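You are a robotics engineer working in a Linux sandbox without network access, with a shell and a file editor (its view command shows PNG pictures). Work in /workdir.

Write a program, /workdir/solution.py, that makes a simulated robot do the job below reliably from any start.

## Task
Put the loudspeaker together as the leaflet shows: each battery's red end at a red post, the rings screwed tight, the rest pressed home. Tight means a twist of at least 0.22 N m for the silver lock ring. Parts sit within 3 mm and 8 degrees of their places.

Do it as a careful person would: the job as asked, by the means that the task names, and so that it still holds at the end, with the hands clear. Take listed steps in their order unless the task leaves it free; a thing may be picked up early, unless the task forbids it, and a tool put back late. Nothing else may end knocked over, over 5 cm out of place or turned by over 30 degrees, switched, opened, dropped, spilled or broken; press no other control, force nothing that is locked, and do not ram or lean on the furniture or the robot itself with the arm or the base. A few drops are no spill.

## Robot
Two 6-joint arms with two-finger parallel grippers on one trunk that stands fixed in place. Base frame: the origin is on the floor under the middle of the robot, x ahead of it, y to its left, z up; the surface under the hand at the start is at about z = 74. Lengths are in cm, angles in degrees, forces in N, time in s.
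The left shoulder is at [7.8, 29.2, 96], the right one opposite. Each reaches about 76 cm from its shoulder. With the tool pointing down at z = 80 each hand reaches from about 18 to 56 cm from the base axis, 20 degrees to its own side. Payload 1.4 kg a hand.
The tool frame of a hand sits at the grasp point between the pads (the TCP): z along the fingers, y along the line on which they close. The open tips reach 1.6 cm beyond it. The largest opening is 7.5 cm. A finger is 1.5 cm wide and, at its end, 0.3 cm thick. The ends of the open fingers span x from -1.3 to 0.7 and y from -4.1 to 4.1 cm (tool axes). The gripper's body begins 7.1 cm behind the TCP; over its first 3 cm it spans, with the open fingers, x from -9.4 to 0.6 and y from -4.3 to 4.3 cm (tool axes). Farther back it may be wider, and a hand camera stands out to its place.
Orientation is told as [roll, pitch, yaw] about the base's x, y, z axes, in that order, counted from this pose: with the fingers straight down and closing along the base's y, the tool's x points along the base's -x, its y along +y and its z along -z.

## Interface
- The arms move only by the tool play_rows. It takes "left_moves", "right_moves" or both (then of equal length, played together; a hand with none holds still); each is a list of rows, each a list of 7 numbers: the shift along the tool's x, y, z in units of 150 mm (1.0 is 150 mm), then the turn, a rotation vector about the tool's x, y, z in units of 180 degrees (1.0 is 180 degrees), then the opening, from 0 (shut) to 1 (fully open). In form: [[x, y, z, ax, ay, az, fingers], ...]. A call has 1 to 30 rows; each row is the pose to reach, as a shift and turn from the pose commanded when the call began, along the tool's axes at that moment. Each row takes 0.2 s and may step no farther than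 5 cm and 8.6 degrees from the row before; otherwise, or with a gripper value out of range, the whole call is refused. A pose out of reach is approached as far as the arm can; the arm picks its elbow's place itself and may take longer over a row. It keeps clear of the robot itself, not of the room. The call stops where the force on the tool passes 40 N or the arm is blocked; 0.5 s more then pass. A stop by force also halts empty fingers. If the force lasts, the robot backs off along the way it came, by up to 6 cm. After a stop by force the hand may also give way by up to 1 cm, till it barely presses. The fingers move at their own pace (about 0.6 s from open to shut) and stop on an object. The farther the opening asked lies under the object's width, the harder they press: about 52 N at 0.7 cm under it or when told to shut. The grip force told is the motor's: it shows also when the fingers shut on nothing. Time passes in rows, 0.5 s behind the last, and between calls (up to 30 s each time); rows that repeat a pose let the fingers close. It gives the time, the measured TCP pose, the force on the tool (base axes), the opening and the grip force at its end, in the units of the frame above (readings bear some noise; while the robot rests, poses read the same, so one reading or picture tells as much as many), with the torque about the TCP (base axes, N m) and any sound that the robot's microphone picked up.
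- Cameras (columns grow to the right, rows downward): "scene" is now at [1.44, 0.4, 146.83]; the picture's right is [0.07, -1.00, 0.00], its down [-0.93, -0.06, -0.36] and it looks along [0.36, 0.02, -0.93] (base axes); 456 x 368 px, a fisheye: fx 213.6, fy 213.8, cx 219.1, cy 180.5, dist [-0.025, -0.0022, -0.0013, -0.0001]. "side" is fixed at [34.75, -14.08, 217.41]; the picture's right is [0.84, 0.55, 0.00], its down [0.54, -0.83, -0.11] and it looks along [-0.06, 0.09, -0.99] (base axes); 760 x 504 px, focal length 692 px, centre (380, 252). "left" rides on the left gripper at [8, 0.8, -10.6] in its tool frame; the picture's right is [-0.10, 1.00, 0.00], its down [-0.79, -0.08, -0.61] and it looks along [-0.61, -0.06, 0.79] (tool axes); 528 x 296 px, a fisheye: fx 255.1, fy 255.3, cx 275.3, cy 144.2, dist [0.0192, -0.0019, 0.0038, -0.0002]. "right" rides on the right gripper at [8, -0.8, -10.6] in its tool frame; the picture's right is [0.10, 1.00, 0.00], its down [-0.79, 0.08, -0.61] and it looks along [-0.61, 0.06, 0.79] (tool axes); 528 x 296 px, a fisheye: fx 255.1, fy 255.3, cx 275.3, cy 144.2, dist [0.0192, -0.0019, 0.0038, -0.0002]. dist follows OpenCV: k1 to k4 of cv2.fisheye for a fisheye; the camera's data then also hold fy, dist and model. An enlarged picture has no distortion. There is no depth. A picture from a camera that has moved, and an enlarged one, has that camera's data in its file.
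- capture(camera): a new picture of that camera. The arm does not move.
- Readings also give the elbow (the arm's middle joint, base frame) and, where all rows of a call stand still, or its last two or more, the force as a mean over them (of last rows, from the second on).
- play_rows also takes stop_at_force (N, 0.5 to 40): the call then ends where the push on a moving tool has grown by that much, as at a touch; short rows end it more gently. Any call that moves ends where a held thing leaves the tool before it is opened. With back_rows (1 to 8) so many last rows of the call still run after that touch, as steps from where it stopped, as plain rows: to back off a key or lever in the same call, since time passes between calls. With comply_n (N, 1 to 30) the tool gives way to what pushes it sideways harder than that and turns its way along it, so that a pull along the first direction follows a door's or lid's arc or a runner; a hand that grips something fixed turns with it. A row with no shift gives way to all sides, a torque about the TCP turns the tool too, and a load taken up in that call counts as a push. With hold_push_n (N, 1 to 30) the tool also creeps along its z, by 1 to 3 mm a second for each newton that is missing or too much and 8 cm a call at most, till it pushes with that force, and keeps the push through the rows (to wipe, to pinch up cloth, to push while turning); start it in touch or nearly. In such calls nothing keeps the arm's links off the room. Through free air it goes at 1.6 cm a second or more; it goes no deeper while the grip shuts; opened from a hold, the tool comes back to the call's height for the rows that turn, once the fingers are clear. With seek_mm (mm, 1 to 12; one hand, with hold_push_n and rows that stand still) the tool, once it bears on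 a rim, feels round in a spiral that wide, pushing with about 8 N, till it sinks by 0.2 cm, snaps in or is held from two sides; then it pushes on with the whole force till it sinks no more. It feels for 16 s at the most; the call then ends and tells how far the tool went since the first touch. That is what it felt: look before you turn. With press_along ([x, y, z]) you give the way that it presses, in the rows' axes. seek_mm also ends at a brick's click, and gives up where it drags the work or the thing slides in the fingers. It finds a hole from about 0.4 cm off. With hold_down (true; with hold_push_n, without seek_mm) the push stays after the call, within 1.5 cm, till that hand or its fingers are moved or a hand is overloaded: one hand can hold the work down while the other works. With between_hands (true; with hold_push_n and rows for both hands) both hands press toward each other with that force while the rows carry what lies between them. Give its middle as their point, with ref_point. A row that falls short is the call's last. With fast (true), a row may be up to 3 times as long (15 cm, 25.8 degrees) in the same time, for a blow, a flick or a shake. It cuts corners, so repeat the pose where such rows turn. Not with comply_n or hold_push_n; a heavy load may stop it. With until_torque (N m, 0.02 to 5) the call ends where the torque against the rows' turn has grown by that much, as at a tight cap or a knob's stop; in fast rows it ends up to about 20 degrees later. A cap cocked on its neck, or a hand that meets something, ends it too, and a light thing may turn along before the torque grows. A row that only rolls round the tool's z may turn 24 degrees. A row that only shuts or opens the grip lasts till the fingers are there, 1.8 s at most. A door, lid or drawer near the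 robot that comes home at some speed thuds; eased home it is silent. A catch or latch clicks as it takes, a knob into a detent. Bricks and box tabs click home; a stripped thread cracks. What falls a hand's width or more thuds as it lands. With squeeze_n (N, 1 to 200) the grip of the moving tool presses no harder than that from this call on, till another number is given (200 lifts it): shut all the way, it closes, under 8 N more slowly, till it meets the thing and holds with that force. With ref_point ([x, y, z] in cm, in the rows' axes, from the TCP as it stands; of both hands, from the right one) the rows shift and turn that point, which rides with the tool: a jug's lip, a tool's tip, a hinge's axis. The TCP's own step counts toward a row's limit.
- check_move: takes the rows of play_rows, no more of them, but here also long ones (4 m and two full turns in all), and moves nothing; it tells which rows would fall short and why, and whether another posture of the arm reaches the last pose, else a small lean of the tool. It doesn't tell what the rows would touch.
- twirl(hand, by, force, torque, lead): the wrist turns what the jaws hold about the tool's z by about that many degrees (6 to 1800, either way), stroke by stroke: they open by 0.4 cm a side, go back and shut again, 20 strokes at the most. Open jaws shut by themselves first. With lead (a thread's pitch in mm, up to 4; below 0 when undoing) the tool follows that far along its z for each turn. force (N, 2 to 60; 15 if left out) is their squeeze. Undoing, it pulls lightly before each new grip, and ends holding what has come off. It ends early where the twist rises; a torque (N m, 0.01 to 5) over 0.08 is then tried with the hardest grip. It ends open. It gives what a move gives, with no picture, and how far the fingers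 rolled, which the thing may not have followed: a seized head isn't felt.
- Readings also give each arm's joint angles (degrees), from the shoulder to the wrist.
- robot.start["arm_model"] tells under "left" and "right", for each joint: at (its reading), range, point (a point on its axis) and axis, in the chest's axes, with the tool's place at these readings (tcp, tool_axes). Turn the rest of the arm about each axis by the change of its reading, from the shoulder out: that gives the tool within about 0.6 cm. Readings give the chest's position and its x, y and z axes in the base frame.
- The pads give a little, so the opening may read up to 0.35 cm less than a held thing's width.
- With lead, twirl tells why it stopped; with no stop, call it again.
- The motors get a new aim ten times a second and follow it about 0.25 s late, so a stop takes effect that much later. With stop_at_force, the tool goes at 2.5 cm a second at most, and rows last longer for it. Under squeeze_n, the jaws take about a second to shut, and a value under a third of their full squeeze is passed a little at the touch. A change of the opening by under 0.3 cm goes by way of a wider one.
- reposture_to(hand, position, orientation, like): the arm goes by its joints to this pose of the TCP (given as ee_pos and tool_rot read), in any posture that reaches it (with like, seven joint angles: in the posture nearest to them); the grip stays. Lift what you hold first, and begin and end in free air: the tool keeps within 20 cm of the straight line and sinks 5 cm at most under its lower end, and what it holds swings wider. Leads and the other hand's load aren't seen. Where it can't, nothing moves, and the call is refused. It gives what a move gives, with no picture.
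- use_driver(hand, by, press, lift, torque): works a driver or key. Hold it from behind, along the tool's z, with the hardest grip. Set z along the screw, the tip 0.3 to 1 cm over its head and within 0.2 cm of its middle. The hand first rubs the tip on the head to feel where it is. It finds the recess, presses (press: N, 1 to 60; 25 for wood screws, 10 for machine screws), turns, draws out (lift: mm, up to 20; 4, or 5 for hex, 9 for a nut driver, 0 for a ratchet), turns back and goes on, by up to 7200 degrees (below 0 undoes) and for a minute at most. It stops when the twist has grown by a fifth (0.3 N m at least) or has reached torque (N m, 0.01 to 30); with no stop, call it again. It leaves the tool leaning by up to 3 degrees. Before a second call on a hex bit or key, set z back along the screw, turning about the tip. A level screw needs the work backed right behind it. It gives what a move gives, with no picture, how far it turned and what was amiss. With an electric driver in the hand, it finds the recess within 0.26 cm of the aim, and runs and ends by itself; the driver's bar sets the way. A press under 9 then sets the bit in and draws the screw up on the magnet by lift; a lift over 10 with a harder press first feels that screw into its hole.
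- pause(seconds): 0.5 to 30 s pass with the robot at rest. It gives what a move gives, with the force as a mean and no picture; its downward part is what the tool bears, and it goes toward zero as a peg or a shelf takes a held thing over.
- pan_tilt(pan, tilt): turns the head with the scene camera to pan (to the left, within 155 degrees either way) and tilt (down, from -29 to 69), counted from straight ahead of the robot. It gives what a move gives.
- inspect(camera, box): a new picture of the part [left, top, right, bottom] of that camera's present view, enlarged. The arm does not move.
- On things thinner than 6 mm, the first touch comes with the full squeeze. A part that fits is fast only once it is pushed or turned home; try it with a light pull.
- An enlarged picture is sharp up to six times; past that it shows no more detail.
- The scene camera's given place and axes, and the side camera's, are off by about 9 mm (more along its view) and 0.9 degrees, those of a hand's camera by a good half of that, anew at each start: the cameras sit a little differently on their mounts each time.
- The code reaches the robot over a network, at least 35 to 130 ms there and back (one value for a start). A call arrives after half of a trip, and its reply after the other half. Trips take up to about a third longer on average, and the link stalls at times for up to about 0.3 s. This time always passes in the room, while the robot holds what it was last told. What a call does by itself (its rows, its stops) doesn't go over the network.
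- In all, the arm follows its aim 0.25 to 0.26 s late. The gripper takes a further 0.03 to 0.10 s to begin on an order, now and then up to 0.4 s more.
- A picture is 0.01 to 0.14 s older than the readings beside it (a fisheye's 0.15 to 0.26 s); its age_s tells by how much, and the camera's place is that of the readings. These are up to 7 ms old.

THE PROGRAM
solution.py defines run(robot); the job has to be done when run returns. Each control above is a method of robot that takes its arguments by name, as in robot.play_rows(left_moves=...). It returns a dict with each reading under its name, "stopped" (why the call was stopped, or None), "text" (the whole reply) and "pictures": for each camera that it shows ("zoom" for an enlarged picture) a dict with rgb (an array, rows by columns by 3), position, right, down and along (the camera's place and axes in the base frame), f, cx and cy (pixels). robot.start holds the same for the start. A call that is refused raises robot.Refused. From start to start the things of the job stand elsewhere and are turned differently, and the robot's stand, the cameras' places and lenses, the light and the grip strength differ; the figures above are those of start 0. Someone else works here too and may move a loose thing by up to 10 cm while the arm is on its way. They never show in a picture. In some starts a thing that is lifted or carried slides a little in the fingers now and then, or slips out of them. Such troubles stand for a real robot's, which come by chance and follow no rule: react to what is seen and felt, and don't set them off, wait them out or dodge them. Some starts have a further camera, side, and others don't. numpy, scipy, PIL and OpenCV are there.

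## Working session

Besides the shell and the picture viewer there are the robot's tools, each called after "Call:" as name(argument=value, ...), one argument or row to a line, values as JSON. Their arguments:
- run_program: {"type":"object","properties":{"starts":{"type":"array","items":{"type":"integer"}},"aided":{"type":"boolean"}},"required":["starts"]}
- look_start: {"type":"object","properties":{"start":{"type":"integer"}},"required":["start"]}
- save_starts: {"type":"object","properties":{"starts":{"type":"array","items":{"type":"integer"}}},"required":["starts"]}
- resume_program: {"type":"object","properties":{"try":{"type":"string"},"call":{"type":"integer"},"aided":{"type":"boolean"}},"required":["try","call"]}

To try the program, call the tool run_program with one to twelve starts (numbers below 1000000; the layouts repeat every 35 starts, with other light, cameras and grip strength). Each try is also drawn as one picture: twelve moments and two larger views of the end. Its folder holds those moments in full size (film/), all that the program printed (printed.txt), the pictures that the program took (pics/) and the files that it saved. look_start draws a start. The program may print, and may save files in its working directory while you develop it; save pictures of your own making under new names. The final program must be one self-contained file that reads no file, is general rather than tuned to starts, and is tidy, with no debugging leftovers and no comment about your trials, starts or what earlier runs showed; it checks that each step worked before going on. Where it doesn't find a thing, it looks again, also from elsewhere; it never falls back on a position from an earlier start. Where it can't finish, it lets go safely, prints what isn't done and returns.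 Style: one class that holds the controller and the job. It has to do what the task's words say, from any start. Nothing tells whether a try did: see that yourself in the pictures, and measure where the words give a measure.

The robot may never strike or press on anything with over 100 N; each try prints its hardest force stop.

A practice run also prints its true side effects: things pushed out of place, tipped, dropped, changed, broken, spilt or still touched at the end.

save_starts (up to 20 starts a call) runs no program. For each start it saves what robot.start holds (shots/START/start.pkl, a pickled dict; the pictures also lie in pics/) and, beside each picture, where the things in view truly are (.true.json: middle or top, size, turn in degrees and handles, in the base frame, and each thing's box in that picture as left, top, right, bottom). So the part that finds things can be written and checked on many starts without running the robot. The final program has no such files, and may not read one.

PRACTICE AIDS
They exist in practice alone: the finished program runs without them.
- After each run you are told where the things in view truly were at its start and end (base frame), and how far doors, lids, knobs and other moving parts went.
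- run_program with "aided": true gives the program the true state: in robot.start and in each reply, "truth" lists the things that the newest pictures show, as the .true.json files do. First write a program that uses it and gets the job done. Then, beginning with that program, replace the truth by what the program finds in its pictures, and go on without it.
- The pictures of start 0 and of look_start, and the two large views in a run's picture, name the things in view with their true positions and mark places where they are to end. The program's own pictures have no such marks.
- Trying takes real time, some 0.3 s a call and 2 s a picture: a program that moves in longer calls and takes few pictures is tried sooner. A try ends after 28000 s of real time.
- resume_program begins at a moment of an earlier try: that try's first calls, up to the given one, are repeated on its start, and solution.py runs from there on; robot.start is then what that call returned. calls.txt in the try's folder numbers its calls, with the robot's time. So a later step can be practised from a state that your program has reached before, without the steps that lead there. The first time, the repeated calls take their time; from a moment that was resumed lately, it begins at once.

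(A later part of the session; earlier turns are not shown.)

```bash
cd /workdir; ls; wc -l src/* dev/*
```

```text
__pycache__
dev
dumptruth.py
kin0.py
mk.sh
pics
runs
shots
solution.py
src
start0
tile.py
v.png
v2.png
    266 src/10_geometry.py
    210 src/20_vision.py
     83 src/25_gripper.py
    141 src/28_arm.py
    130 src/30_parts.py
    166 src/35_planning.py
    206 src/40_survey.py
    379 src/50_controller.py
    127 src/55_survey.py
    347 src/60_handling.py
    132 src/70_job.py
     37 dev/armfit.py
     23 dev/ba2.py
     48 dev/ba3.py
     68 dev/base.py
     19 dev/bias.py
      4 dev/brief.sh
      1 dev/cfg.py
      6 dev/crops.py
    133 dev/debug.py
     44 dev/fingerba.py
      8 dev/jl.py
     60 dev/kitba.py
     24 dev/kitset.py
     35 dev/lagfit.py
      9 dev/lagfit2.py
     49 dev/models.py
     35 dev/off.py
      0 dev/old
     47 dev/partba.py
     11 dev/plot.py
     35 dev/s1.py
      1 dev/s1.sh
     10 dev/showlog.py
      4 dev/sub.py
      3 dev/sum.sh
     11 dev/t.py
     20 dev/t2.py
     14 dev/t3.py
     16 dev/t4.py
     16 dev/t5.py
     15 dev/t6.py
     13 dev/t7.py
     20 dev/tol.py
     26 dev/vis.py
   3052 total
```

```bash
cd /workdir; cat src/50_controller.py
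```

```text
# ---------------------------------------------------------------- the controller and the job

class Setback(Exception):
    """A step did not work out; the job looks again and tries anew."""


def read_pose(reply, hand):
    pose = shift(reply[hand + '_ee_pos'])
    pose[:3, :3] = Rotation.from_euler('xyz', reply[hand + '_tool_rot'], degrees=True).as_matrix()
    return pose @ TOOL_DOWN


def new_arm(hand, start):
    pose, lens = read_pose(start, hand), start['pictures'][hand]
    return Record(name=hand, lens=lens, mount=inverse(pose) @ view_of(lens).pose, command=pose, in_step=False,
                  joints=read_joints(start, hand), way=np.ones(6, int), extra_lead=np.zeros((2, 6)),
                  errors=np.zeros(len(ERROR_SPREAD)), doubt=np.diag(ERROR_SPREAD ** 2),
                  opening=7.5, width=7.5, held=None, parked=False, gains=np.ones(3, np.float32))


def lead_of(arm, joints, way):
    """How far the command has to be ahead of joints that move in these directions."""
    return way * friction(joints) + arm.extra_lead[(way + 1) // 2, range(6)]


def learn_lead(arm, goal, moved):
    """Corrects the leads of the joints that moved by what they fell short of a goal."""
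    arm.extra_lead[(arm.way + 1) // 2, range(6)] += moved * LEARNING * (goal - arm.joints).clip(-0.6, 0.6)
    arm.extra_lead = arm.extra_lead.clip(-1, 1)


def idle_aim(arm):
    """The command under which no joint strains against its friction."""
    return arm.joints + arm.extra_lead.mean(0)


def new_thing(kind, pose, spread=None):
    """A thing on the bench: loose with the covariance of its pose, or else seated.  `grip` is its pose in a hand."""
    return Record(kind=kind, pose=pose, spread=spread, seated=spread is None, grip=None, width=0.0, snapped=False)


class Assembler:
    def __init__(self, robot):
        self.robot = robot
        self.arms = [new_arm(hand, robot.start) for hand in SIDES]
        self.ground = np.full(MAP_SIZE, MAT, np.float32)
        self.maps = relief(self.ground, [])
        self.head = self.case = None
        self.things, self.steps, self.doubted = [], [], []
        self.sounds = ''
        self.chance = np.random.default_rng(0)

    # ------------------------------------------------------------ moving

    def note(self, reply):
        """Takes the readings of a reply into the state of both arms."""
        for arm in self.arms:
            joints = read_joints(reply, arm.name)
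            travel, arm.joints = np.abs(joints - arm.joints).sum(), joints
            keep = np.ones(len(ERROR_SPREAD))
            keep[REMAINDER] = np.exp(-(travel / 50) ** 2 - 0.02 * min(travel, 1))
            arm.errors *= keep
            arm.doubt = arm.doubt * np.outer(keep, keep) + np.diag((1 - keep ** 2) * ERROR_SPREAD ** 2)
            arm.width = reply[arm.name + '_width']
        self.sounds += str(reply.get('heard') or '')
        return reply

    def send(self, arm, commands, openings=None, **options):
        """Plays commanded poses, dividing long steps.  Tells whether they all ran."""
        steps, last = [], arm.command
        for pose, opening in zip(commands, openings or [arm.opening] * len(commands)):
            distance, degrees = apart(last, pose)
            count = int(max(distance / 4.8, degrees / 7.5)) + 1
            steps += [(between(last, pose, (k + 1) / count), opening) for k in range(count)]
            last = pose
        while steps:
            rows = []
            while steps and len(rows) < 30 and apart(arm.command, steps[0][0])[1] < 80:
                last, arm.opening = steps.pop(0)
                six = untwist(inverse(arm.command) @ last)
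                rows.append([*map(float, np.r_[six[:3] / 15, six[3:] / np.pi]), min(max(arm.opening / 7.5, 0.0), 1.0)])
            reply = self.note(self.robot.play_rows(**{arm.name + '_moves': rows}, **options))
            arm.command = last
            if reply['stopped'] or 'out of reach' in reply['text']:
                arm.command, arm.in_step = read_pose(reply, arm.name), False
                return False
        return True

    def aim(self, arm, aims, openings=None, **options):
        """Commands joint angles, one set a row."""
        if not self.send(arm, forward(arm.name, np.array(aims)), openings, **options):
            raise Setback('the arm was stopped')

    def drive(self, arm, path, rest=2, free=True):
        """Takes the joints through readings, leading each by its friction, which it learns in free air."""
        aim, at, run = idle_aim(arm), arm.joints, np.zeros(6)
        aims = []
        for goal in path:
            moving = np.abs(goal - at) > 0.03
            way = np.where(moving, np.sign(goal - at), arm.way).astype(int)
            run = run * (way == arm.way) + moving * np.abs(goal - at)
            arm.way, at = way, np.where(moving, goal, at)
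            aim = np.where(moving, at + lead_of(arm, at, way), aim)
            aims.append(aim)
        arm.parked = False
        self.aim(arm, aims + aims[-1:] * rest)
        if free:
            learn_lead(arm, at, run > 0.8 * RUN_UP)

    def follow(self, arm, path, rest=2, free=True):
        """Takes the true tool through poses."""
        self.drive(arm, [read_joints_for(arm, pose) for pose in path], rest, free)

    def line(self, arm, goal, speed):
        """Poses from the tool's present one straight to `goal`, at so many cm a second."""
        start = true_tool(arm)
        distance, degrees = apart(start, goal)
        count = int(max(distance, degrees / 4) / (0.2 * speed)) + 1
        return [between(start, goal, (k + 1) / count) for k in range(count)]

    def stroke(self, arm, step):
        """Turns some joints by small angles.  They back off first, since a joint at rest sticks."""
        moving, goal = step != 0, arm.joints + step
        effects = joint_effects(arm, true_tool(arm)[:3, 3])
        arm.way = np.where(moving & (np.abs(effects[2]) > 0.03), -np.sign(effects[2]), arm.way).astype(int)
        aim = np.where(moving, goal + lead_of(arm, goal, arm.way), idle_aim(arm))
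        back = aim - moving * arm.way * (1.3 * (2 * friction(goal) + RUN_UP) + (step * arm.way).clip(0) / 2)
        self.aim(arm, [back, aim, aim])
        learn_lead(arm, goal, moving)

    def settle(self, arm, goal, across, upward, degrees=1.5, point=(0, 0, 1.5), tries=6):
        """Brings a point of the tool to rest at its place in `goal`, within the given tolerances.

        Sideways the aim is the arc on which the shoulder alone would lower the point.
        """
        if apart(true_tool(arm), goal)[0] > 0.9 or apart(true_tool(arm), goal)[1] > 3.5:
            self.follow(arm, self.line(arm, goal, 3.0))
        for attempt in range(tries + 1):
            tool = true_tool(arm)
            effects = joint_effects(arm, apply(tool, point))
            scale = np.diag(1 / np.r_[across, across, upward, np.radians(np.broadcast_to(degrees, 3))])
            scale[:2, 2] = -effects[:2, 1] / effects[2, 1] / across
            miss, effects = scale @ motion_between(point, tool, goal), scale @ effects
            worst = max(length(miss[:2]), abs(miss[2]), length(miss[3:]))
            if worst < 1 + attempt / 10 or attempt == tries:
                return attempt
            self.stroke(arm, fewest_joints(effects, miss))

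    def lower(self, arm, depth):
        """Lets the tool down by the shoulder alone, so that the other joints keep their aim."""
        step = -np.eye(6)[1] * depth / joint_effects(arm, true_tool(arm)[:3, 3])[2, 1]
        self.drive(arm, [arm.joints + step * share for share in (0.4, 0.7, 1)], rest=1, free=False)

    def bear(self, arm, goal, point, force, depth=0.0, sways=((0, 0, 0),) * 3):
        """Pushes a point of the tool down its line in `goal`: by `depth`, and by winding up the soft joints.

        Each sway is a row with a sideways force and a torque about the vertical added.
        Gives the height of the point over its place in `goal`.
        """
        height = (apply(true_tool(arm), point) - apply(goal, point))[2]
        pose = shift(0, 0, height - depth) @ goal
        step, effects = read_joints_for(arm, pose) - arm.joints, joint_effects(arm, apply(pose, point))
        back, forth = (lead_of(arm, arm.joints, np.full(6, way)) for way in (-1, 1))
        aims = []
        for x, y, torque in sways:
            push = step + np.degrees(np.array([x / 100, y / 100, -force / 100, 0, 0, torque]) @ effects) / STIFFNESS
            aims.append(idle_aim(arm) + push + (forth - back) / 2 * np.tanh(2 * push / friction(arm.joints)))
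        self.aim(arm, [(solve_joints(arm.name, arm.command) + aims[0]) / 2] + aims[1:])
        return (apply(true_tool(arm), point) - apply(goal, point))[2] + GIVE * force

    def ease(self, arm):
        """Takes all push off the tool where it stands."""
        command = forward(arm.name, idle_aim(arm))
        self.send(arm, [between(arm.command, command, share) for share in (0.35, 0.7, 1, 1)])

    def raised(self, arm, pose, lift):
        """A pose so much higher, drawn in toward the shoulder as far as the arm needs for that."""
        inward = unit((pose[:3, 3] - [6, 30 * SIDES[arm.name], 0]) * [-1, -1, 0])
        for pull in np.arange(0, 15, 0.5):
            higher = shift(lift * Z + pull * inward) @ pose
            if true_joints_for(arm, higher)[2] - max(arm.errors[2], 0) > JOINT_LOW[2] + 4:
                break
        return higher

    def travel(self, arm, goal):
        """Takes the hand, and what it holds, over everything in the way to a pose."""
        start, end = true_joints(arm), true_joints_for(arm, goal)
        shares = np.linspace(0, 1, int(np.abs(end - start).max() / 4.5) + 2)
        poses = shift(arm.errors[BASE]) @ forward(arm.name, start + np.outer(shares, end - start))
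        points = np.vstack(gripper_points(0.0, round(arm.width, 0)))
        if arm.held:
            points = np.vstack([points, apply(arm.held.grip, shape_of(arm.held.kind).specks)])
        needed = poses[:, 2, 3] - gaps(self.maps[-1], poses, points)
        needed = ndimage.maximum_filter1d(needed, 3)
        needed = np.minimum(np.maximum.accumulate(needed), np.maximum.accumulate(needed[::-1])[::-1])
        path = [self.raised(arm, pose, max(0, height - pose[2, 3])) for pose, height in zip(poses, needed)]
        rise = self.line(arm, path[0], 10) + path[:1] if needed[0] > poses[0, 2, 3] + 0.3 else []
        count = int(apart(path[-1], goal)[0] / 1.5) + 1
        sink = [between(path[-1], goal, k / count) for k in range(count + 1)]
        arm.extra_lead *= np.exp(-np.abs(end - start).sum() / 150)
        self.follow(arm, rise + path[1:] + sink)
        if not arm.in_step:
            self.resume_command(arm)

    def resume_command(self, arm):
        """Sets the commanded pose outright, after rows that did not run as sent."""
        angles = Rotation.from_matrix((arm.command @ TOOL_DOWN)[:3, :3]).as_euler('xyz', degrees=True)
        try:
            self.note(self.robot.reposture_to(hand=arm.name, position=arm.command[:3, 3].tolist(),
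                                              orientation=angles.tolist()))
            arm.in_step = True
        except self.robot.Refused:
            arm.in_step = False

    def set_jaws(self, arm, *openings, **options):
        self.send(arm, [arm.command] * (len(openings) + 1), [*openings, openings[-1]], **options)

    def park(self, arm):
        if not arm.parked:
            side = SIDES[arm.name]
            self.travel(arm, shift(23, 42 * side, 97) @ tool_attitude(30 * side, 0))
            arm.parked = True

    def engage(self, arm):
        """Clears the table of the other arm."""
        for other in self.arms:
            if other is not arm:
                self.park(other)

    def withdraw(self, arm, distance):
        """Takes the hand straight away from what it touched."""
        tool = true_tool(arm)
        goal = self.raised(arm, shift(distance * way_out(tool)) @ tool, 0)
        self.follow(arm, self.line(arm, goal, 4.0), rest=1)

    def remap(self, without=None):
        """Makes the height maps anew.  Round a thing that is left out, the ground counts as no lower than its foot."""
        ground = self.ground.copy()
        if without and without.grip is None and not without.seated:
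            row, column = map(int, cells_of(middle_of(without)))
            near = ground[max(row - 40, 0):row + 40, max(column - 40, 0):column + 40]
            np.maximum(near, min(apply(without.pose, shape_of(without.kind).points)[:, 2].min(), MAT), near)
        self.maps = relief(ground, [t for t in self.things if t is not without and t.grip is None])

    # ------------------------------------------------------------ looking with the hands

    def hand_view(self, arm, point, radius):
        """An enlarged picture round a point, in the tool's frame and with the gripper masked."""
        local = apply(inverse(true_tool(arm) @ arm.mount), point)
        box = zoom_box(arm.lens, local, np.arctan(radius / length(local)), 88)
        view = seen_from(view_of(self.robot.inspect(camera=arm.name, box=box)['pictures']['zoom']), arm.mount)
        view.image *= arm.gains
        mask_convex(view, gripper_pieces(arm.width), 3)
        return view

    def calibrate_mount(self, arm, opening):
        """Finds where the camera sits on the hand from the outline of the fingers."""
        self.set_jaws(arm, opening)
        view = self.hand_view(arm, true_tool(arm)[:3, 3], 4.8)
        view.usable[:] = 1
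        edges = finger_edges(arm.width)
        guesses = [shift(unit(arm.mount[:3, 3]) * d) for d in np.arange(-2, 2.1, 0.5)]
        fits = [fit_pose(view, lambda eye: edges, guess, covariance(0.6, 0.5), 0.2, prior=np.eye(4))
                for guess in search_pose(view, lambda eye: edges, guesses, (0, 0, 0), 4, 1.5, 0.05)[:3]]
        fit = max(fits, key=lambda fit: fit.merit)
        if fit.support > 0.75:
            arm.mount = inverse(fit.pose) @ arm.mount
        return fit.support > 0.75

    def hand_spread(self, arm, point):
        effects = error_effects(arm, point)
        return effects @ arm.doubt @ effects.T + covariance(0.03, 0.1)

    def absorb(self, arm, fit, expected, pivot, spread):
        """Shares what a fit differs from the expected pose between the arm's errors and the thing's pose."""
        point = apply(expected, pivot)
        effects, total = error_effects(arm, point), self.hand_spread(arm, point) + spread
        relative = inverse(true_tool(arm)) @ fit.pose
        gain = arm.doubt @ effects.T
        arm.errors = arm.errors - gain @ np.linalg.solve(total, motion_between(pivot, expected, fit.pose))
        arm.doubt = arm.doubt - gain @ fit.information @ np.linalg.inv(np.eye(6) + total @ fit.information) @ gain.T
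        if not spread.any():
            arm.errors[REMAINDER] += motion_between((0, 0, 0), true_tool(arm), expected @ inverse(relative))
        return true_tool(arm) @ relative

    def fix_on_kit(self, arm, view, point):
        """Corrects the hand's pose by where the picture shows the case and what is seated in it."""
        view = seen_from(view, view.pose)
        if arm.held:
            mask_convex(view, [apply(arm.held.grip, shape_of(arm.held.kind).specks)], 4)
        view.pose = true_tool(arm) @ arm.mount
        eye, into = view.pose[:3, 3], inverse(self.case.pose)
        bodies, screens = ([(shape_of(t.kind), into @ t.pose) for t in self.things
                            if t.grip is None and t.seated == seated] for seated in (True, False))
        edges_at, pivot = edge_source(bodies, screens), apply(into, point)
        spread = self.hand_spread(arm, point)
        doubt = np.sqrt(np.trace(spread[:3, :3]))
        fit = fit_pose(view, edges_at, self.case.pose, spread, min(0.1 + doubt, 0.4), pivot)
        if fit.support < 0.78 or doubt > 0.5:
            guesses = [shift(point + unit(eye - point) * d) @ turn(eye - point, a) @ shift(-point) @ self.case.pose
                       for a in np.array([0, -1, 1, -2, 2]) * min(2 * doubt, 3) for d in np.array([0, -1, 1]) * min(doubt, 1.2)]
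            starts = search_pose(view, edges_at, guesses, pivot, 13, min(1 + 2 * doubt, 5), 0.15)[:3]
            fit = max(fit, best_fit(view, edges_at, [fit.pose, *starts], spread, 0.3, pivot, self.case.pose),
                      key=lambda fit: fit.merit)
        if fit.support < 0.58:
            return False
        self.absorb(arm, fit, self.case.pose, pivot, np.zeros((6, 6)))
        return True

    def calibrate(self, arm):
        """Learns an arm's errors from a few looks at the case."""
        if not any(self.calibrate_mount(arm, opening) for opening in (4.0, 2.5, 5.5)):
            print(f'The {arm.name} fingers are not recognised; trusting the place given for the camera.')
        middle, side = self.case.pose[:3, 3], SIDES[arm.name]
        for ahead, aside, yaw, tilt in (-6, 3, 10, 35), (-9, 12, -30, 15), (-7, 8, -70, 30):
            self.travel(arm, self.raised(arm, shift(middle + [ahead, aside * side, 12]) @ tool_attitude(yaw * side, tilt), 0))
            view = self.hand_view(arm, middle, 13)
            if self.fix_on_kit(arm, view, middle):
                arm.gains = arm.gains * balance(seen_from(view, true_tool(arm) @ arm.mount), self.case.pose) ** 0.7
        self.park(arm)

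    def fit_in_hand(self, arm, view, search):
        thing, shape = arm.held, shape_of(arm.held.kind)
        edges_at, pivot = edge_source([(shape, np.eye(4))], backdrop=AIR), apply(inverse(thing.grip), Z)
        spread = covariance((0.15, 0.08, 0.15), (2, 4, 3))
        fit = fit_pose(view, edges_at, thing.grip, spread, 0.15, pivot)
        if search and fit.support < 0.75:
            guesses = [thing.grip] + [shift(Z) @ turn(axis, degrees) @ shift(-Z) @ thing.grip
                                      for axis, steps in ((Y, (8, 16, 26, 38)), (Z, (8, 16)))
                                      for step in steps for degrees in (-step, step)]
            starts = search_pose(view, edges_at, guesses, pivot, min(shape.radius, 7), 1.0, 0.06)[:3]
            fit = best_fit(view, edges_at, [fit.pose, *starts], spread * 4, 0.15, pivot, thing.grip, 0.75)
        return fit

    def fix_in_hand(self, arm):
        """Measures how the held part sits in the fingers."""
        thing, shape = arm.held, shape_of(arm.held.kind)
        if arm.width < thing.width - 0.6:
            raise Setback(f'the {thing.kind} is not in the hand')
        view = self.hand_view(arm, apply(true_tool(arm) @ thing.grip, shape.middle), shape.radius + 0.6)
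        fit = self.fit_in_hand(arm, view, True)
        if fit.support < 0.42:
            raise Setback(f'the {thing.kind} does not sit in the fingers as it should')
        thing.grip = fit.pose

    def fix_on_thing(self, arm, thing, anew=False):
        """Measures where a loose part lies before the hand; `anew` also tries the other ways it might lie."""
        kind, shape, point = thing.kind, shape_of(thing.kind), middle_of(thing)
        total = self.hand_spread(arm, point) + thing.spread
        doubt = min(np.sqrt(np.trace(total[:3, :3])), 1.2)
        view = self.hand_view(arm, point, shape.radius + 1 + 2 * doubt)
        view.pose = true_tool(arm) @ arm.mount
        others, sight = [t for t in self.things if t.seated], unit(point - view.pose[:3, 3])

        def refined(starts, prior, spread):
            fit = best_fit(view, part_edges(kind, starts[0], others), starts, spread, 0.2, shape.middle, prior, 0.75)
            fit.merit -= oddness(kind, fit.pose)
            return judged(view, kind, fit)

        starts = [thing.pose]
        if anew or doubt > 0.3:
            poses = [shift(sight * doubt * step) @ thing.pose for step in (0, -0.6, 0.6, -1.3, 1.3)]
            starts += likely_poses(view, kind, poses, 1 + 2 * doubt, others, 1)
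        fit = refined(starts, thing.pose, total)
        if anew and fit.merit < 0.85:
            centre = apply(fit.pose, shape.middle) if fit.merit > 0.4 else point
            poses = [shift(centre) @ pose for pose in resting_poses(kind)] + leanings(kind, fit.pose, min(18, 60 / shape.radius))
            for pose in likely_poses(view, kind, poses, 1 + 2 * doubt, others, 3):
                prior = shift(point - apply(pose, shape.middle)) @ pose
                other = refined([pose], prior, total + covariance(0.3, 8))
                if other.merit > fit.merit + 0.03:
                    fit, thing.pose, thing.spread = other, prior, covariance(0.5, 10)
        if fit.merit < 0.42:
            self.doubted.append((kind, point))
            raise Setback(f'the {kind} is not where it was')
        thing.pose = self.absorb(arm, fit, thing.pose, shape.middle, thing.spread)
        thing.spread = np.linalg.inv(np.linalg.inv(thing.spread) + fit.information) + covariance(0.05, 0.5)
```

```bash
cd /workdir; cat src/60_handling.py
```

```text
    # ------------------------------------------------------------ choosing grasps

    def stances(self, arm, kind, pose, grasps, spare, lifts=(0,), every=1):
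        """For each grasp of a part at a pose: the least cost, and the spun and lifted pose that has it."""
        spins = PARTS[kind].spins[::every if len(PARTS[kind].spins) > 2 else 1]
        poses = np.array([shift(0, 0, lift) @ pose @ spin for lift in lifts for spin in spins])
        costs = np.full((len(grasps.tools), len(poses)), np.inf)
        downward = grasps.tools[:, :3, 2] @ poses[:, 2, :3].T < -0.5
        level = np.abs(grasps.tools[:, :3, 1] @ poses[:, 2, :3].T) < 0.6
        for width in np.unique(grasps.widths):
            rows, columns = np.nonzero(downward & level & (grasps.widths == width)[:, None])
            if len(rows):
                costs[rows, columns] = stance_cost(arm, self.maps, poses[columns] @ grasps.tools[rows], width, spare)
        costs += np.repeat(np.array(lifts) * 2 + (np.array(lifts) > 0), len(spins))
        return costs.min(1), poses[costs.argmin(1)]

    def seat_ways(self, arm, kind, seat, grasps):
        """For each grasp: what it costs to put the part in its seat, and the pose at which it is let go."""
        lifts = np.unique(np.linspace(0, PARTS[kind].let_go, 4))
        costs, poses = self.stances(arm, kind, seat, grasps, 0.4, lifts)
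        crosswise = ((poses @ grasps.tools)[:, :3, 1] @ self.case.pose[:3, 0]) ** 2
        return Record(costs=1.5 * costs + crosswise * shape_of(kind).radius / 2, poses=poses, final=np.ones(len(costs), bool))

    def stopovers(self, kind):
        """Poses in which a part can be laid down on free, flat spots of the bench."""
        shape = shape_of(kind)
        top, bottom = widened(self.maps[0], min(shape.radius, 4) + 2), -widened(-self.ground, min(shape.radius, 4) + 0.5)
        spots = PLAN_GRID[::4, ::4].reshape(-1, 3)
        spots = spots[((top - bottom)[cells_of(spots)] < 0.2) & (apply(inverse(self.case.pose), spots)[:, 0] > TABLE_EDGE + 7)]
        spots = np.unique([spots[np.linalg.norm(spots[:, :2] - aim, axis=1).argmin()] for aim in HANDY_SPOTS], axis=0)
        poses = []
        for pose in resting_poses(kind, 30):
            foot = apply(pose, shape.points)[:, 2].min()
            poses += [shift(x, y, self.ground[cells_of(np.array([x, y]))] - foot) @ pose for x, y, _ in spots if pose[2, 2] > -0.9]
        footprints = [cells_of(apply(pose, shape.specks)) for pose in poses]
        return np.array([pose for pose, cells in zip(poses, footprints)
                         if self.maps[4][cells].max() - self.ground[cells].min() < MARGINS[4] + 0.2])

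    def stopover_ways(self, arm, kind, stopovers, grasps):
        """For each stopover and grasp: the cost of picking up, and the cost and pose of putting down.

        A part may be put down a little tilted about the jaws' axis; it then drops onto its base.
        """
        swings = [shift(FINGERTIP) @ turn(Y, degrees) @ shift(-FINGERTIP) for degrees in (0, -13, 13)]
        found = [[self.stances(arm, kind, pose, Record(tools=grasps.tools @ swing, widths=grasps.widths), 0.8, every=2)
                  for pose in stopovers] for swing in swings]
        costs, poses = (np.array([[item[k] for item in row] for row in found]) for k in (0, 1))
        poses = poses @ (grasps.tools @ np.array(swings)[:, None] @ np.linalg.inv(grasps.tools))[:, None]
        putting = costs + np.array([0, 3, 3])[:, None, None]
        best = putting.argmin(0)
        return costs[0], putting.min(0), np.take_along_axis(poses, best[None, ..., None, None], 0)[0]

    def add_detours(self, kind, ways):
        """Lowers the costs in each arm's ways to a seat by laying the part down and gripping it anew."""
        grasps, stopovers = grasps_of(kind), self.stopovers(kind)
        tables = [self.stopover_ways(arm, kind, stopovers, grasps) for arm in self.arms]
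        for _ in range(3):
            onward = np.min([(picking + grasps.costs + way.costs).min(1) for (picking, _, _), way in zip(tables, ways)], 0)
            for (_, putting, poses), way in zip(tables, ways):
                costs = putting + onward[:, None] + DETOUR
                better = np.flatnonzero(costs.min(0) < way.costs)
                way.costs[better], way.final[better] = costs.min(0)[better], False
                way.poses[better] = poses[costs.argmin(0)[better], better]

    def grasp_plan(self, arm, thing, way):
        """The cheapest grasp with which an arm can pick a part up and take it on its way."""
        grasps, able = grasps_of(thing.kind), np.flatnonzero(np.isfinite(way.costs))
        if not len(able):
            return Record(cost=np.inf)
        picking, picks = self.stances(arm, thing.kind, thing.pose, Record(tools=grasps.tools[able], widths=grasps.widths[able]), 1.2)
        total = picking + (grasps.costs + way.costs)[able]
        best = able[total.argmin()]
        return Record(cost=total.min(), arm=arm, thing=thing, way=way, grasp=grasps.tools[best], width=grasps.widths[best],
                      spin=inverse(thing.pose) @ picks[total.argmin()], place=way.poses[best], final=way.final[best])

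    def choose(self, kind, seat, whim):
        """The best plan for bringing any loose part of a kind to a seat; `whim` varies it after failures."""
        grasps, plans = grasps_of(kind), []
        if not self.loose(kind):
            raise Setback(f'no {kind} is in sight')
        others = [other for name, other in self.steps if name == kind and other is not seat and not self.done(kind, other)]
        for thing in self.loose(kind):
            self.remap(without=thing)
            ways = [self.seat_ways(arm, kind, seat, grasps) for arm in self.arms]
            lean = self.chance.normal(size=(2, 3, 3)) * whim
            for way, taste in zip(ways, lean):
                way.costs += np.abs(np.sum(grasps.tools[:, :3, :3] * taste, (1, 2)))
            plans.append(min((self.grasp_plan(arm, thing, way) for arm, way in zip(self.arms, ways)), key=lambda plan: plan.cost))
            elsewhere = [self.grasp_plan(arm, thing, self.seat_ways(arm, kind, other, grasps)).cost
                         for other in others for arm in self.arms]
            plans[-1].regret = min(plans[-1].cost, 35) - min([*elsewhere, 35])
            plans[-1].thing, plans[-1].ways = thing, ways
        for plan in sorted(plans, key=lambda plan: plan.regret):
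            if plan.cost > DETOUR + 8:
                self.remap(without=plan.thing)
                self.add_detours(kind, plan.ways)
                plan = min((self.grasp_plan(arm, plan.thing, way) for arm, way in zip(self.arms, plan.ways)), key=lambda plan: plan.cost)
            if np.isfinite(plan.cost):
                return plan
        self.doubted += [(kind, middle_of(thing)) for thing in self.loose(kind)]
        raise Setback(f'the {kind} cannot be gripped as it lies')

    def present_grasp(self, arm):
        return Record(tools=inverse(arm.held.grip)[None], widths=np.array([arm.held.width]))

    # ------------------------------------------------------------ picking up and putting down

    def pick(self, plan):
        """Picks a part up.  Gives the plan as it was revised at close sight, or None if the part needs another."""
        arm, thing = plan.arm, plan.thing
        self.remap()
        self.engage(arm)
        arm.opening = min(plan.width + 2.0, 7.5)
        self.travel(arm, self.raised(arm, thing.pose @ plan.spin @ plan.grasp, 5.0))
        self.fix_on_thing(arm, thing, anew=True)
        self.remap(without=thing)
        expected, plan = plan.cost, self.grasp_plan(arm, thing, plan.way)
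        if plan.cost > expected + DETOUR:
            return None
        self.remap()
        tool = thing.pose @ plan.spin @ plan.grasp
        arm.opening = min(plan.width + 1.2, 7.5)
        self.travel(arm, self.raised(arm, shift(2.4 * way_out(tool)) @ tool, 0))
        self.fix_on_thing(arm, thing)
        tool = thing.pose @ plan.spin @ plan.grasp
        self.follow(arm, self.line(arm, shift(1.5 * way_out(tool)) @ tool, 3.0))
        self.settle(arm, tool, 0.12, 0.09, 2.0)
        grip = inverse(true_tool(arm)) @ thing.pose @ plan.spin
        self.set_jaws(arm, plan.width + 0.4, plan.width + 0.4, plan.width, 0.0, 0.0, 0.0, squeeze_n=200)
        if not -0.6 < arm.width - plan.width < 0.3 or arm.width < 0.15:
            self.set_jaws(arm, min(plan.width + 1.2, 7.5))
            raise Setback(f'the grip on the {thing.kind} missed')
        arm.held, thing.width, thing.snapped = thing, plan.width, False
        thing.grip = shift(0, -(grip @ plan.grasp)[1, 3], 0) @ grip
        self.remap()
        self.withdraw(arm, 2.5)
        self.fix_in_hand(arm)
        return plan

    def release(self, arm):
        thing = arm.held
        thing.pose, thing.grip, thing.spread = true_tool(arm) @ thing.grip, None, covariance(0.25, 5)
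        arm.held = None
        self.set_jaws(arm, min(thing.width + 0.5, 7.5))
        self.withdraw(arm, 2.5)

    def put_down(self, arm, pose):
        """Sets the held part down on the bench and sees how it has come to rest."""
        thing = arm.held
        pose = grounded(thing.kind, pose, self.ground)
        tool, points = pose @ inverse(thing.grip), apply(pose, shape_of(thing.kind).points)
        foot = apply(inverse(tool), points[points[:, 2] < points[:, 2].min() + 0.1].mean(0))
        self.travel(arm, self.raised(arm, tool, 1.5))
        self.settle(arm, shift(0, 0, 1.2) @ tool, 0.3, 0.4, 2.5, foot)
        self.sink(arm, tool, foot, 2.0)
        self.ease(arm)
        self.release(arm)
        rest = min(resting_poses(thing.kind, 5), key=lambda rest: angle(rest[:3, 2], pose[:3, 2]) + (
            angle(rest[:3, 0], pose[:3, 0]) if len(PARTS[thing.kind].spins) < 3 else 0))
        thing.pose = grounded(thing.kind, shift(middle_of(thing)) @ rest, self.ground)
        thing.spread = covariance((0.5, 0.5, 0.1), (3, 3, 8))
        self.withdraw(arm, 2.0)
        self.fix_on_thing(arm, thing, anew=True)

    # ------------------------------------------------------------ putting in

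    def sink(self, arm, goal, point, limit, floor=-np.inf, rim=np.inf, snug=np.inf):
        """Lets the tool down its line in `goal`, pushing harder, up to a limit, whenever it stalls.

        It ends at a snap, at the height `floor`, or early at a stall over the height `rim`.  Stalled
        between `rim` and `snug`, it wiggles.  Gives the height reached.
        """
        height, force = (apply(true_tool(arm), point) - apply(goal, point))[2], 0.0
        for _ in range(24):
            if 'snap' in self.sounds or force > limit or height < floor + 0.08:
                break
            before, height = height, self.bear(arm, goal, point, force, min(0.4, max(height - floor, 0.1)))
            if before - height < 0.1 and 'snap' not in self.sounds:
                if force >= 2 and height > rim:
                    break
                if force >= 2 and height > snug:
                    before, height = height, self.bear(arm, goal, point, force, 0.1, wiggles(0.5 + force / 3))
                if before - height < 0.15:
                    force += 2 + force // 4
        return height

    def observe(self, arm, seat):
        """Measures the kit and checks the grip in one picture."""
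        thing, shape = arm.held, shape_of(arm.held.kind)
        target = apply(seat, shape.middle)
        view = self.hand_view(arm, (target + apply(true_tool(arm) @ thing.grip, shape.middle)) / 2, 12.0)
        fit = self.fit_in_hand(arm, view, False)
        slide, degrees = apart(thing.grip @ shift(shape.middle), fit.pose @ shift(shape.middle))
        if fit.support < 0.5 or slide > 0.12 or degrees * shape.radius > 8:
            self.fix_in_hand(arm)
        if not self.fix_on_kit(arm, view, target):
            raise Setback('the case is not recognised')

    def insert(self, arm, seat, place):
        """Sets the held part in its seat, or as far in as the fingers can follow it."""
        thing, spec, shape = arm.held, PARTS[arm.held.kind], shape_of(arm.held.kind)
        way = self.seat_ways(arm, thing.kind, seat, self.present_grasp(arm))
        place = way.poses[0] if np.isfinite(way.costs[0]) else place
        lift = max((apply(place, shape.middle) - apply(seat, shape.middle))[2].round(2), 0)
        seat, aside = shift(0, 0, -lift) @ place, np.zeros(3)
        target = apply(seat, shape.middle) * [1, 1, 0] + apply(seat, shape.points)[:, 2].min() * Z
        foot = apply(inverse(seat), target)

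        def tool_at(height):
            return shift(aside + height * Z) @ seat @ inverse(thing.grip)

        def offset():
            return apply(true_tool(arm) @ thing.grip, foot) - target

        self.travel(arm, self.raised(arm, tool_at(spec.entry), 1.4))
        self.observe(arm, seat)
        for nudge in NUDGES:
            aside += [*nudge, 0]
            for _ in range(3):
                degrees = min(2.0, 9 / shape.radius), min(2.0, 9 / shape.radius), spec.twist
                self.settle(arm, swung_up(arm, tool_at(spec.entry), 0.8), 0.04, 0.4, degrees, apply(thing.grip, foot))
                before = offset()
                self.observe(arm, seat)
                if length((offset() - before) * [1, 1, 0.3]) < 0.07:
                    break
            self.sounds = ''
            self.lower(arm, offset()[2] - aside[2] - spec.entry + min(0.45, spec.entry - lift))
            height = self.sink(arm, tool_at(0), apply(thing.grip, foot), spec.push, lift or -np.inf,
                               max(spec.entry - 0.25, 0.5), spec.snug)
            self.ease(arm)
            thing.snapped = 'snap' in self.sounds and 'pop' not in self.sounds
            if thing.snapped:
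                return seat
            self.observe(arm, seat)
            if min(offset()[2], height + 0.15) < max(spec.snug, lift + 0.15):
                return seat
            aside = np.zeros(3)
            if abs(offset()[2] - spec.entry) < 0.3:
                sight = target - (true_tool(arm) @ arm.mount)[:3, 3]
                aside = sight / sight[2] * (offset()[2] - spec.entry) * 0.7
            self.follow(arm, self.line(arm, tool_at(spec.entry + 1.2), 3.0))
        raise Setback(f'the {thing.kind} does not go in')

    def measure_seated(self, arm, thing, seat):
        """Looks at a part that should be in its seat.  Gives how far it is aside, too high and tilted."""
        shape, point = shape_of(thing.kind), middle_of(thing)
        view = self.hand_view(arm, point, 12.0)
        if not self.fix_on_kit(arm, view, point):
            raise Setback('the case is not recognised')
        view = self.hand_view(arm, point, shape.radius + 1.0) if shape.radius < 5 else view
        view.pose = true_tool(arm) @ arm.mount
        edges_at = part_edges(thing.kind, seat, [other for other in self.things if other.seated])
        starts = [thing.pose] + [shift(0, 0, height) @ seat for height in (0, 0.35, 0.7)]
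        fit = best_fit(view, edges_at, starts, covariance((0.1, 0.1, 0.3), 3), 0.15, shape.middle, seat, 0.7)
        if fit.support < 0.45 and not thing.snapped:
            raise Setback(f'the {thing.kind} is not in its place')
        thing.pose = fit.pose
        return deviation(thing.kind, fit.pose, seat)

    # ------------------------------------------------------------ pressing home

    def press_plan(self, arm, pose, spot):
        """The easiest pose in which the fingertips of an arm rest on a spot of a part."""
        tools = PRESS_ATTITUDES.copy()
        if spot.closing is not None:
            tools = tools[np.abs(tools[:, :3, 1] @ pose[:3, :3] @ spot.closing) > 0.96]
        tools[:, :3, 3] = apply(pose, spot.point) - tools[:, :3, :3] @ FINGERTIP
        costs = stance_cost(arm, self.maps, tools, spot.opening, 0) + np.abs(tools[:, 2, 1]) * 10 * min(spot.opening, 1)
        return Record(cost=costs.min() + 2 * arm.parked, arm=arm, tool=tools[costs.argmin()])

    def press_home(self, thing, seat, spot):
        """Pushes a part down with the fingertips till it snaps in.  Gives the arm that did it."""
        self.remap(without=thing)
        plan = min((self.press_plan(arm, seat, spot) for arm in self.arms), key=lambda plan: plan.cost)
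        if not np.isfinite(plan.cost):
            raise Setback(f'the {thing.kind} cannot be pressed')
        self.remap()
        arm, point = plan.arm, apply(seat, spot.point)
        proud = max(deviation(thing.kind, thing.pose, seat)[1], 0)
        self.engage(arm)
        arm.opening = spot.opening
        self.travel(arm, self.raised(arm, plan.tool, proud + 1.5))
        if not self.fix_on_kit(arm, self.hand_view(arm, point, 12), point):
            raise Setback('the case is not recognised')
        self.settle(arm, swung_up(arm, shift(0, 0, proud) @ plan.tool, 0.7), 0.08, 0.35, 3, FINGERTIP)
        self.sounds = ''
        self.lower(arm, 1.1)
        self.sink(arm, plan.tool, FINGERTIP, 14, -0.7)
        self.ease(arm)
        thing.snapped |= 'snap' in self.sounds
        self.withdraw(arm, 2.5)
        return arm

    # ------------------------------------------------------------ screwing

    def screw_plan(self, arm, seat):
        """The run of tool poses, clockwise round a ring, with which an arm turns it farthest."""
        grasps, best = grasps_of('ring'), Record(cost=np.inf)
        poses = shift(seat[:3, 3]) @ np.array([turn(Z, degrees) for degrees in range(175, -180, -5)])
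        for grasp, cost in zip(grasps.tools, grasps.costs):
            if grasp[2, 2] < -0.55 and grasp[2, 0] < 0.05 and apply(grasp, FINGERTIP)[2] > 0.3:
                costs = stance_cost(arm, self.maps, poses @ grasp, 5.6, 1.6)
                for count in range(4, 22):
                    runs = np.convolve(np.minimum(costs, 1e6), np.ones(count) / count, 'valid') + cost + 40 / count
                    if runs.min() + arm.parked < min(best.cost, 1e3):
                        tools = shift(0, 0, 0.2) @ poses[runs.argmin():][:count] @ grasp
                        best = Record(cost=runs.min() + arm.parked, arm=arm, tools=tools)
        return best

    def turn_ring(self, arm, tools, squeeze):
        """One stroke on a ring.  Gives the twist (N m) that the wrist bears at its end."""
        self.settle(arm, tools[0], 0.3, 0.25, 3, tries=1)
        self.set_jaws(arm, 0.0, 0.0, 0.0, 0.0, squeeze_n=squeeze)
        if not 5.0 < arm.width < 5.9:
            raise Setback('the grip on the ring missed')
        self.follow(arm, shift(0, 0, -0.15) @ tools[1:], rest=2, free=False)
        lag = solve_joints(arm.name, arm.command) - arm.joints - lead_of(arm, arm.joints, arm.way)
        self.ease(arm)
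        self.set_jaws(arm, 7.2, 7.2)
        return lag[5] * STIFFNESS[5] / tools[-1][2, 2]

    def screw_tight(self, ring, seat):
        """Turns a ring till it is tight.  The light squeeze slips long before the thread is in danger."""
        self.remap(without=ring)
        plan = min((self.screw_plan(arm, seat) for arm in self.arms), key=lambda plan: plan.cost)
        if not np.isfinite(plan.cost):
            raise Setback('the ring cannot be turned')
        self.remap()
        arm, tools, point = plan.arm, plan.tools, seat[:3, 3]
        self.engage(arm)
        arm.opening = 7.2
        for tool in tools[-1], tools[0]:
            self.travel(arm, self.raised(arm, tool, 2.2))
            if not self.fix_on_kit(arm, self.hand_view(arm, point, 12), point):
                raise Setback('the case is not recognised')
        squeeze, twists = 6.0, [0.0]
        for stroke in range(int(1800 / (5 * len(tools)))):
            twists.append(self.turn_ring(arm, tools, squeeze))
            if min(twists[-2:]) > TIGHT:
                ring.snapped = True
                self.withdraw(arm, 2.5)
                return arm
            if twists[-1] < TIGHT and (min(twists[-2:]) > 0.15 or stroke * 5 * len(tools) > 900):
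                squeeze = min(squeeze * 1.25, 16)
            self.follow(arm, tools[::-1], rest=1)
        raise Setback('the ring does not get tight')
```

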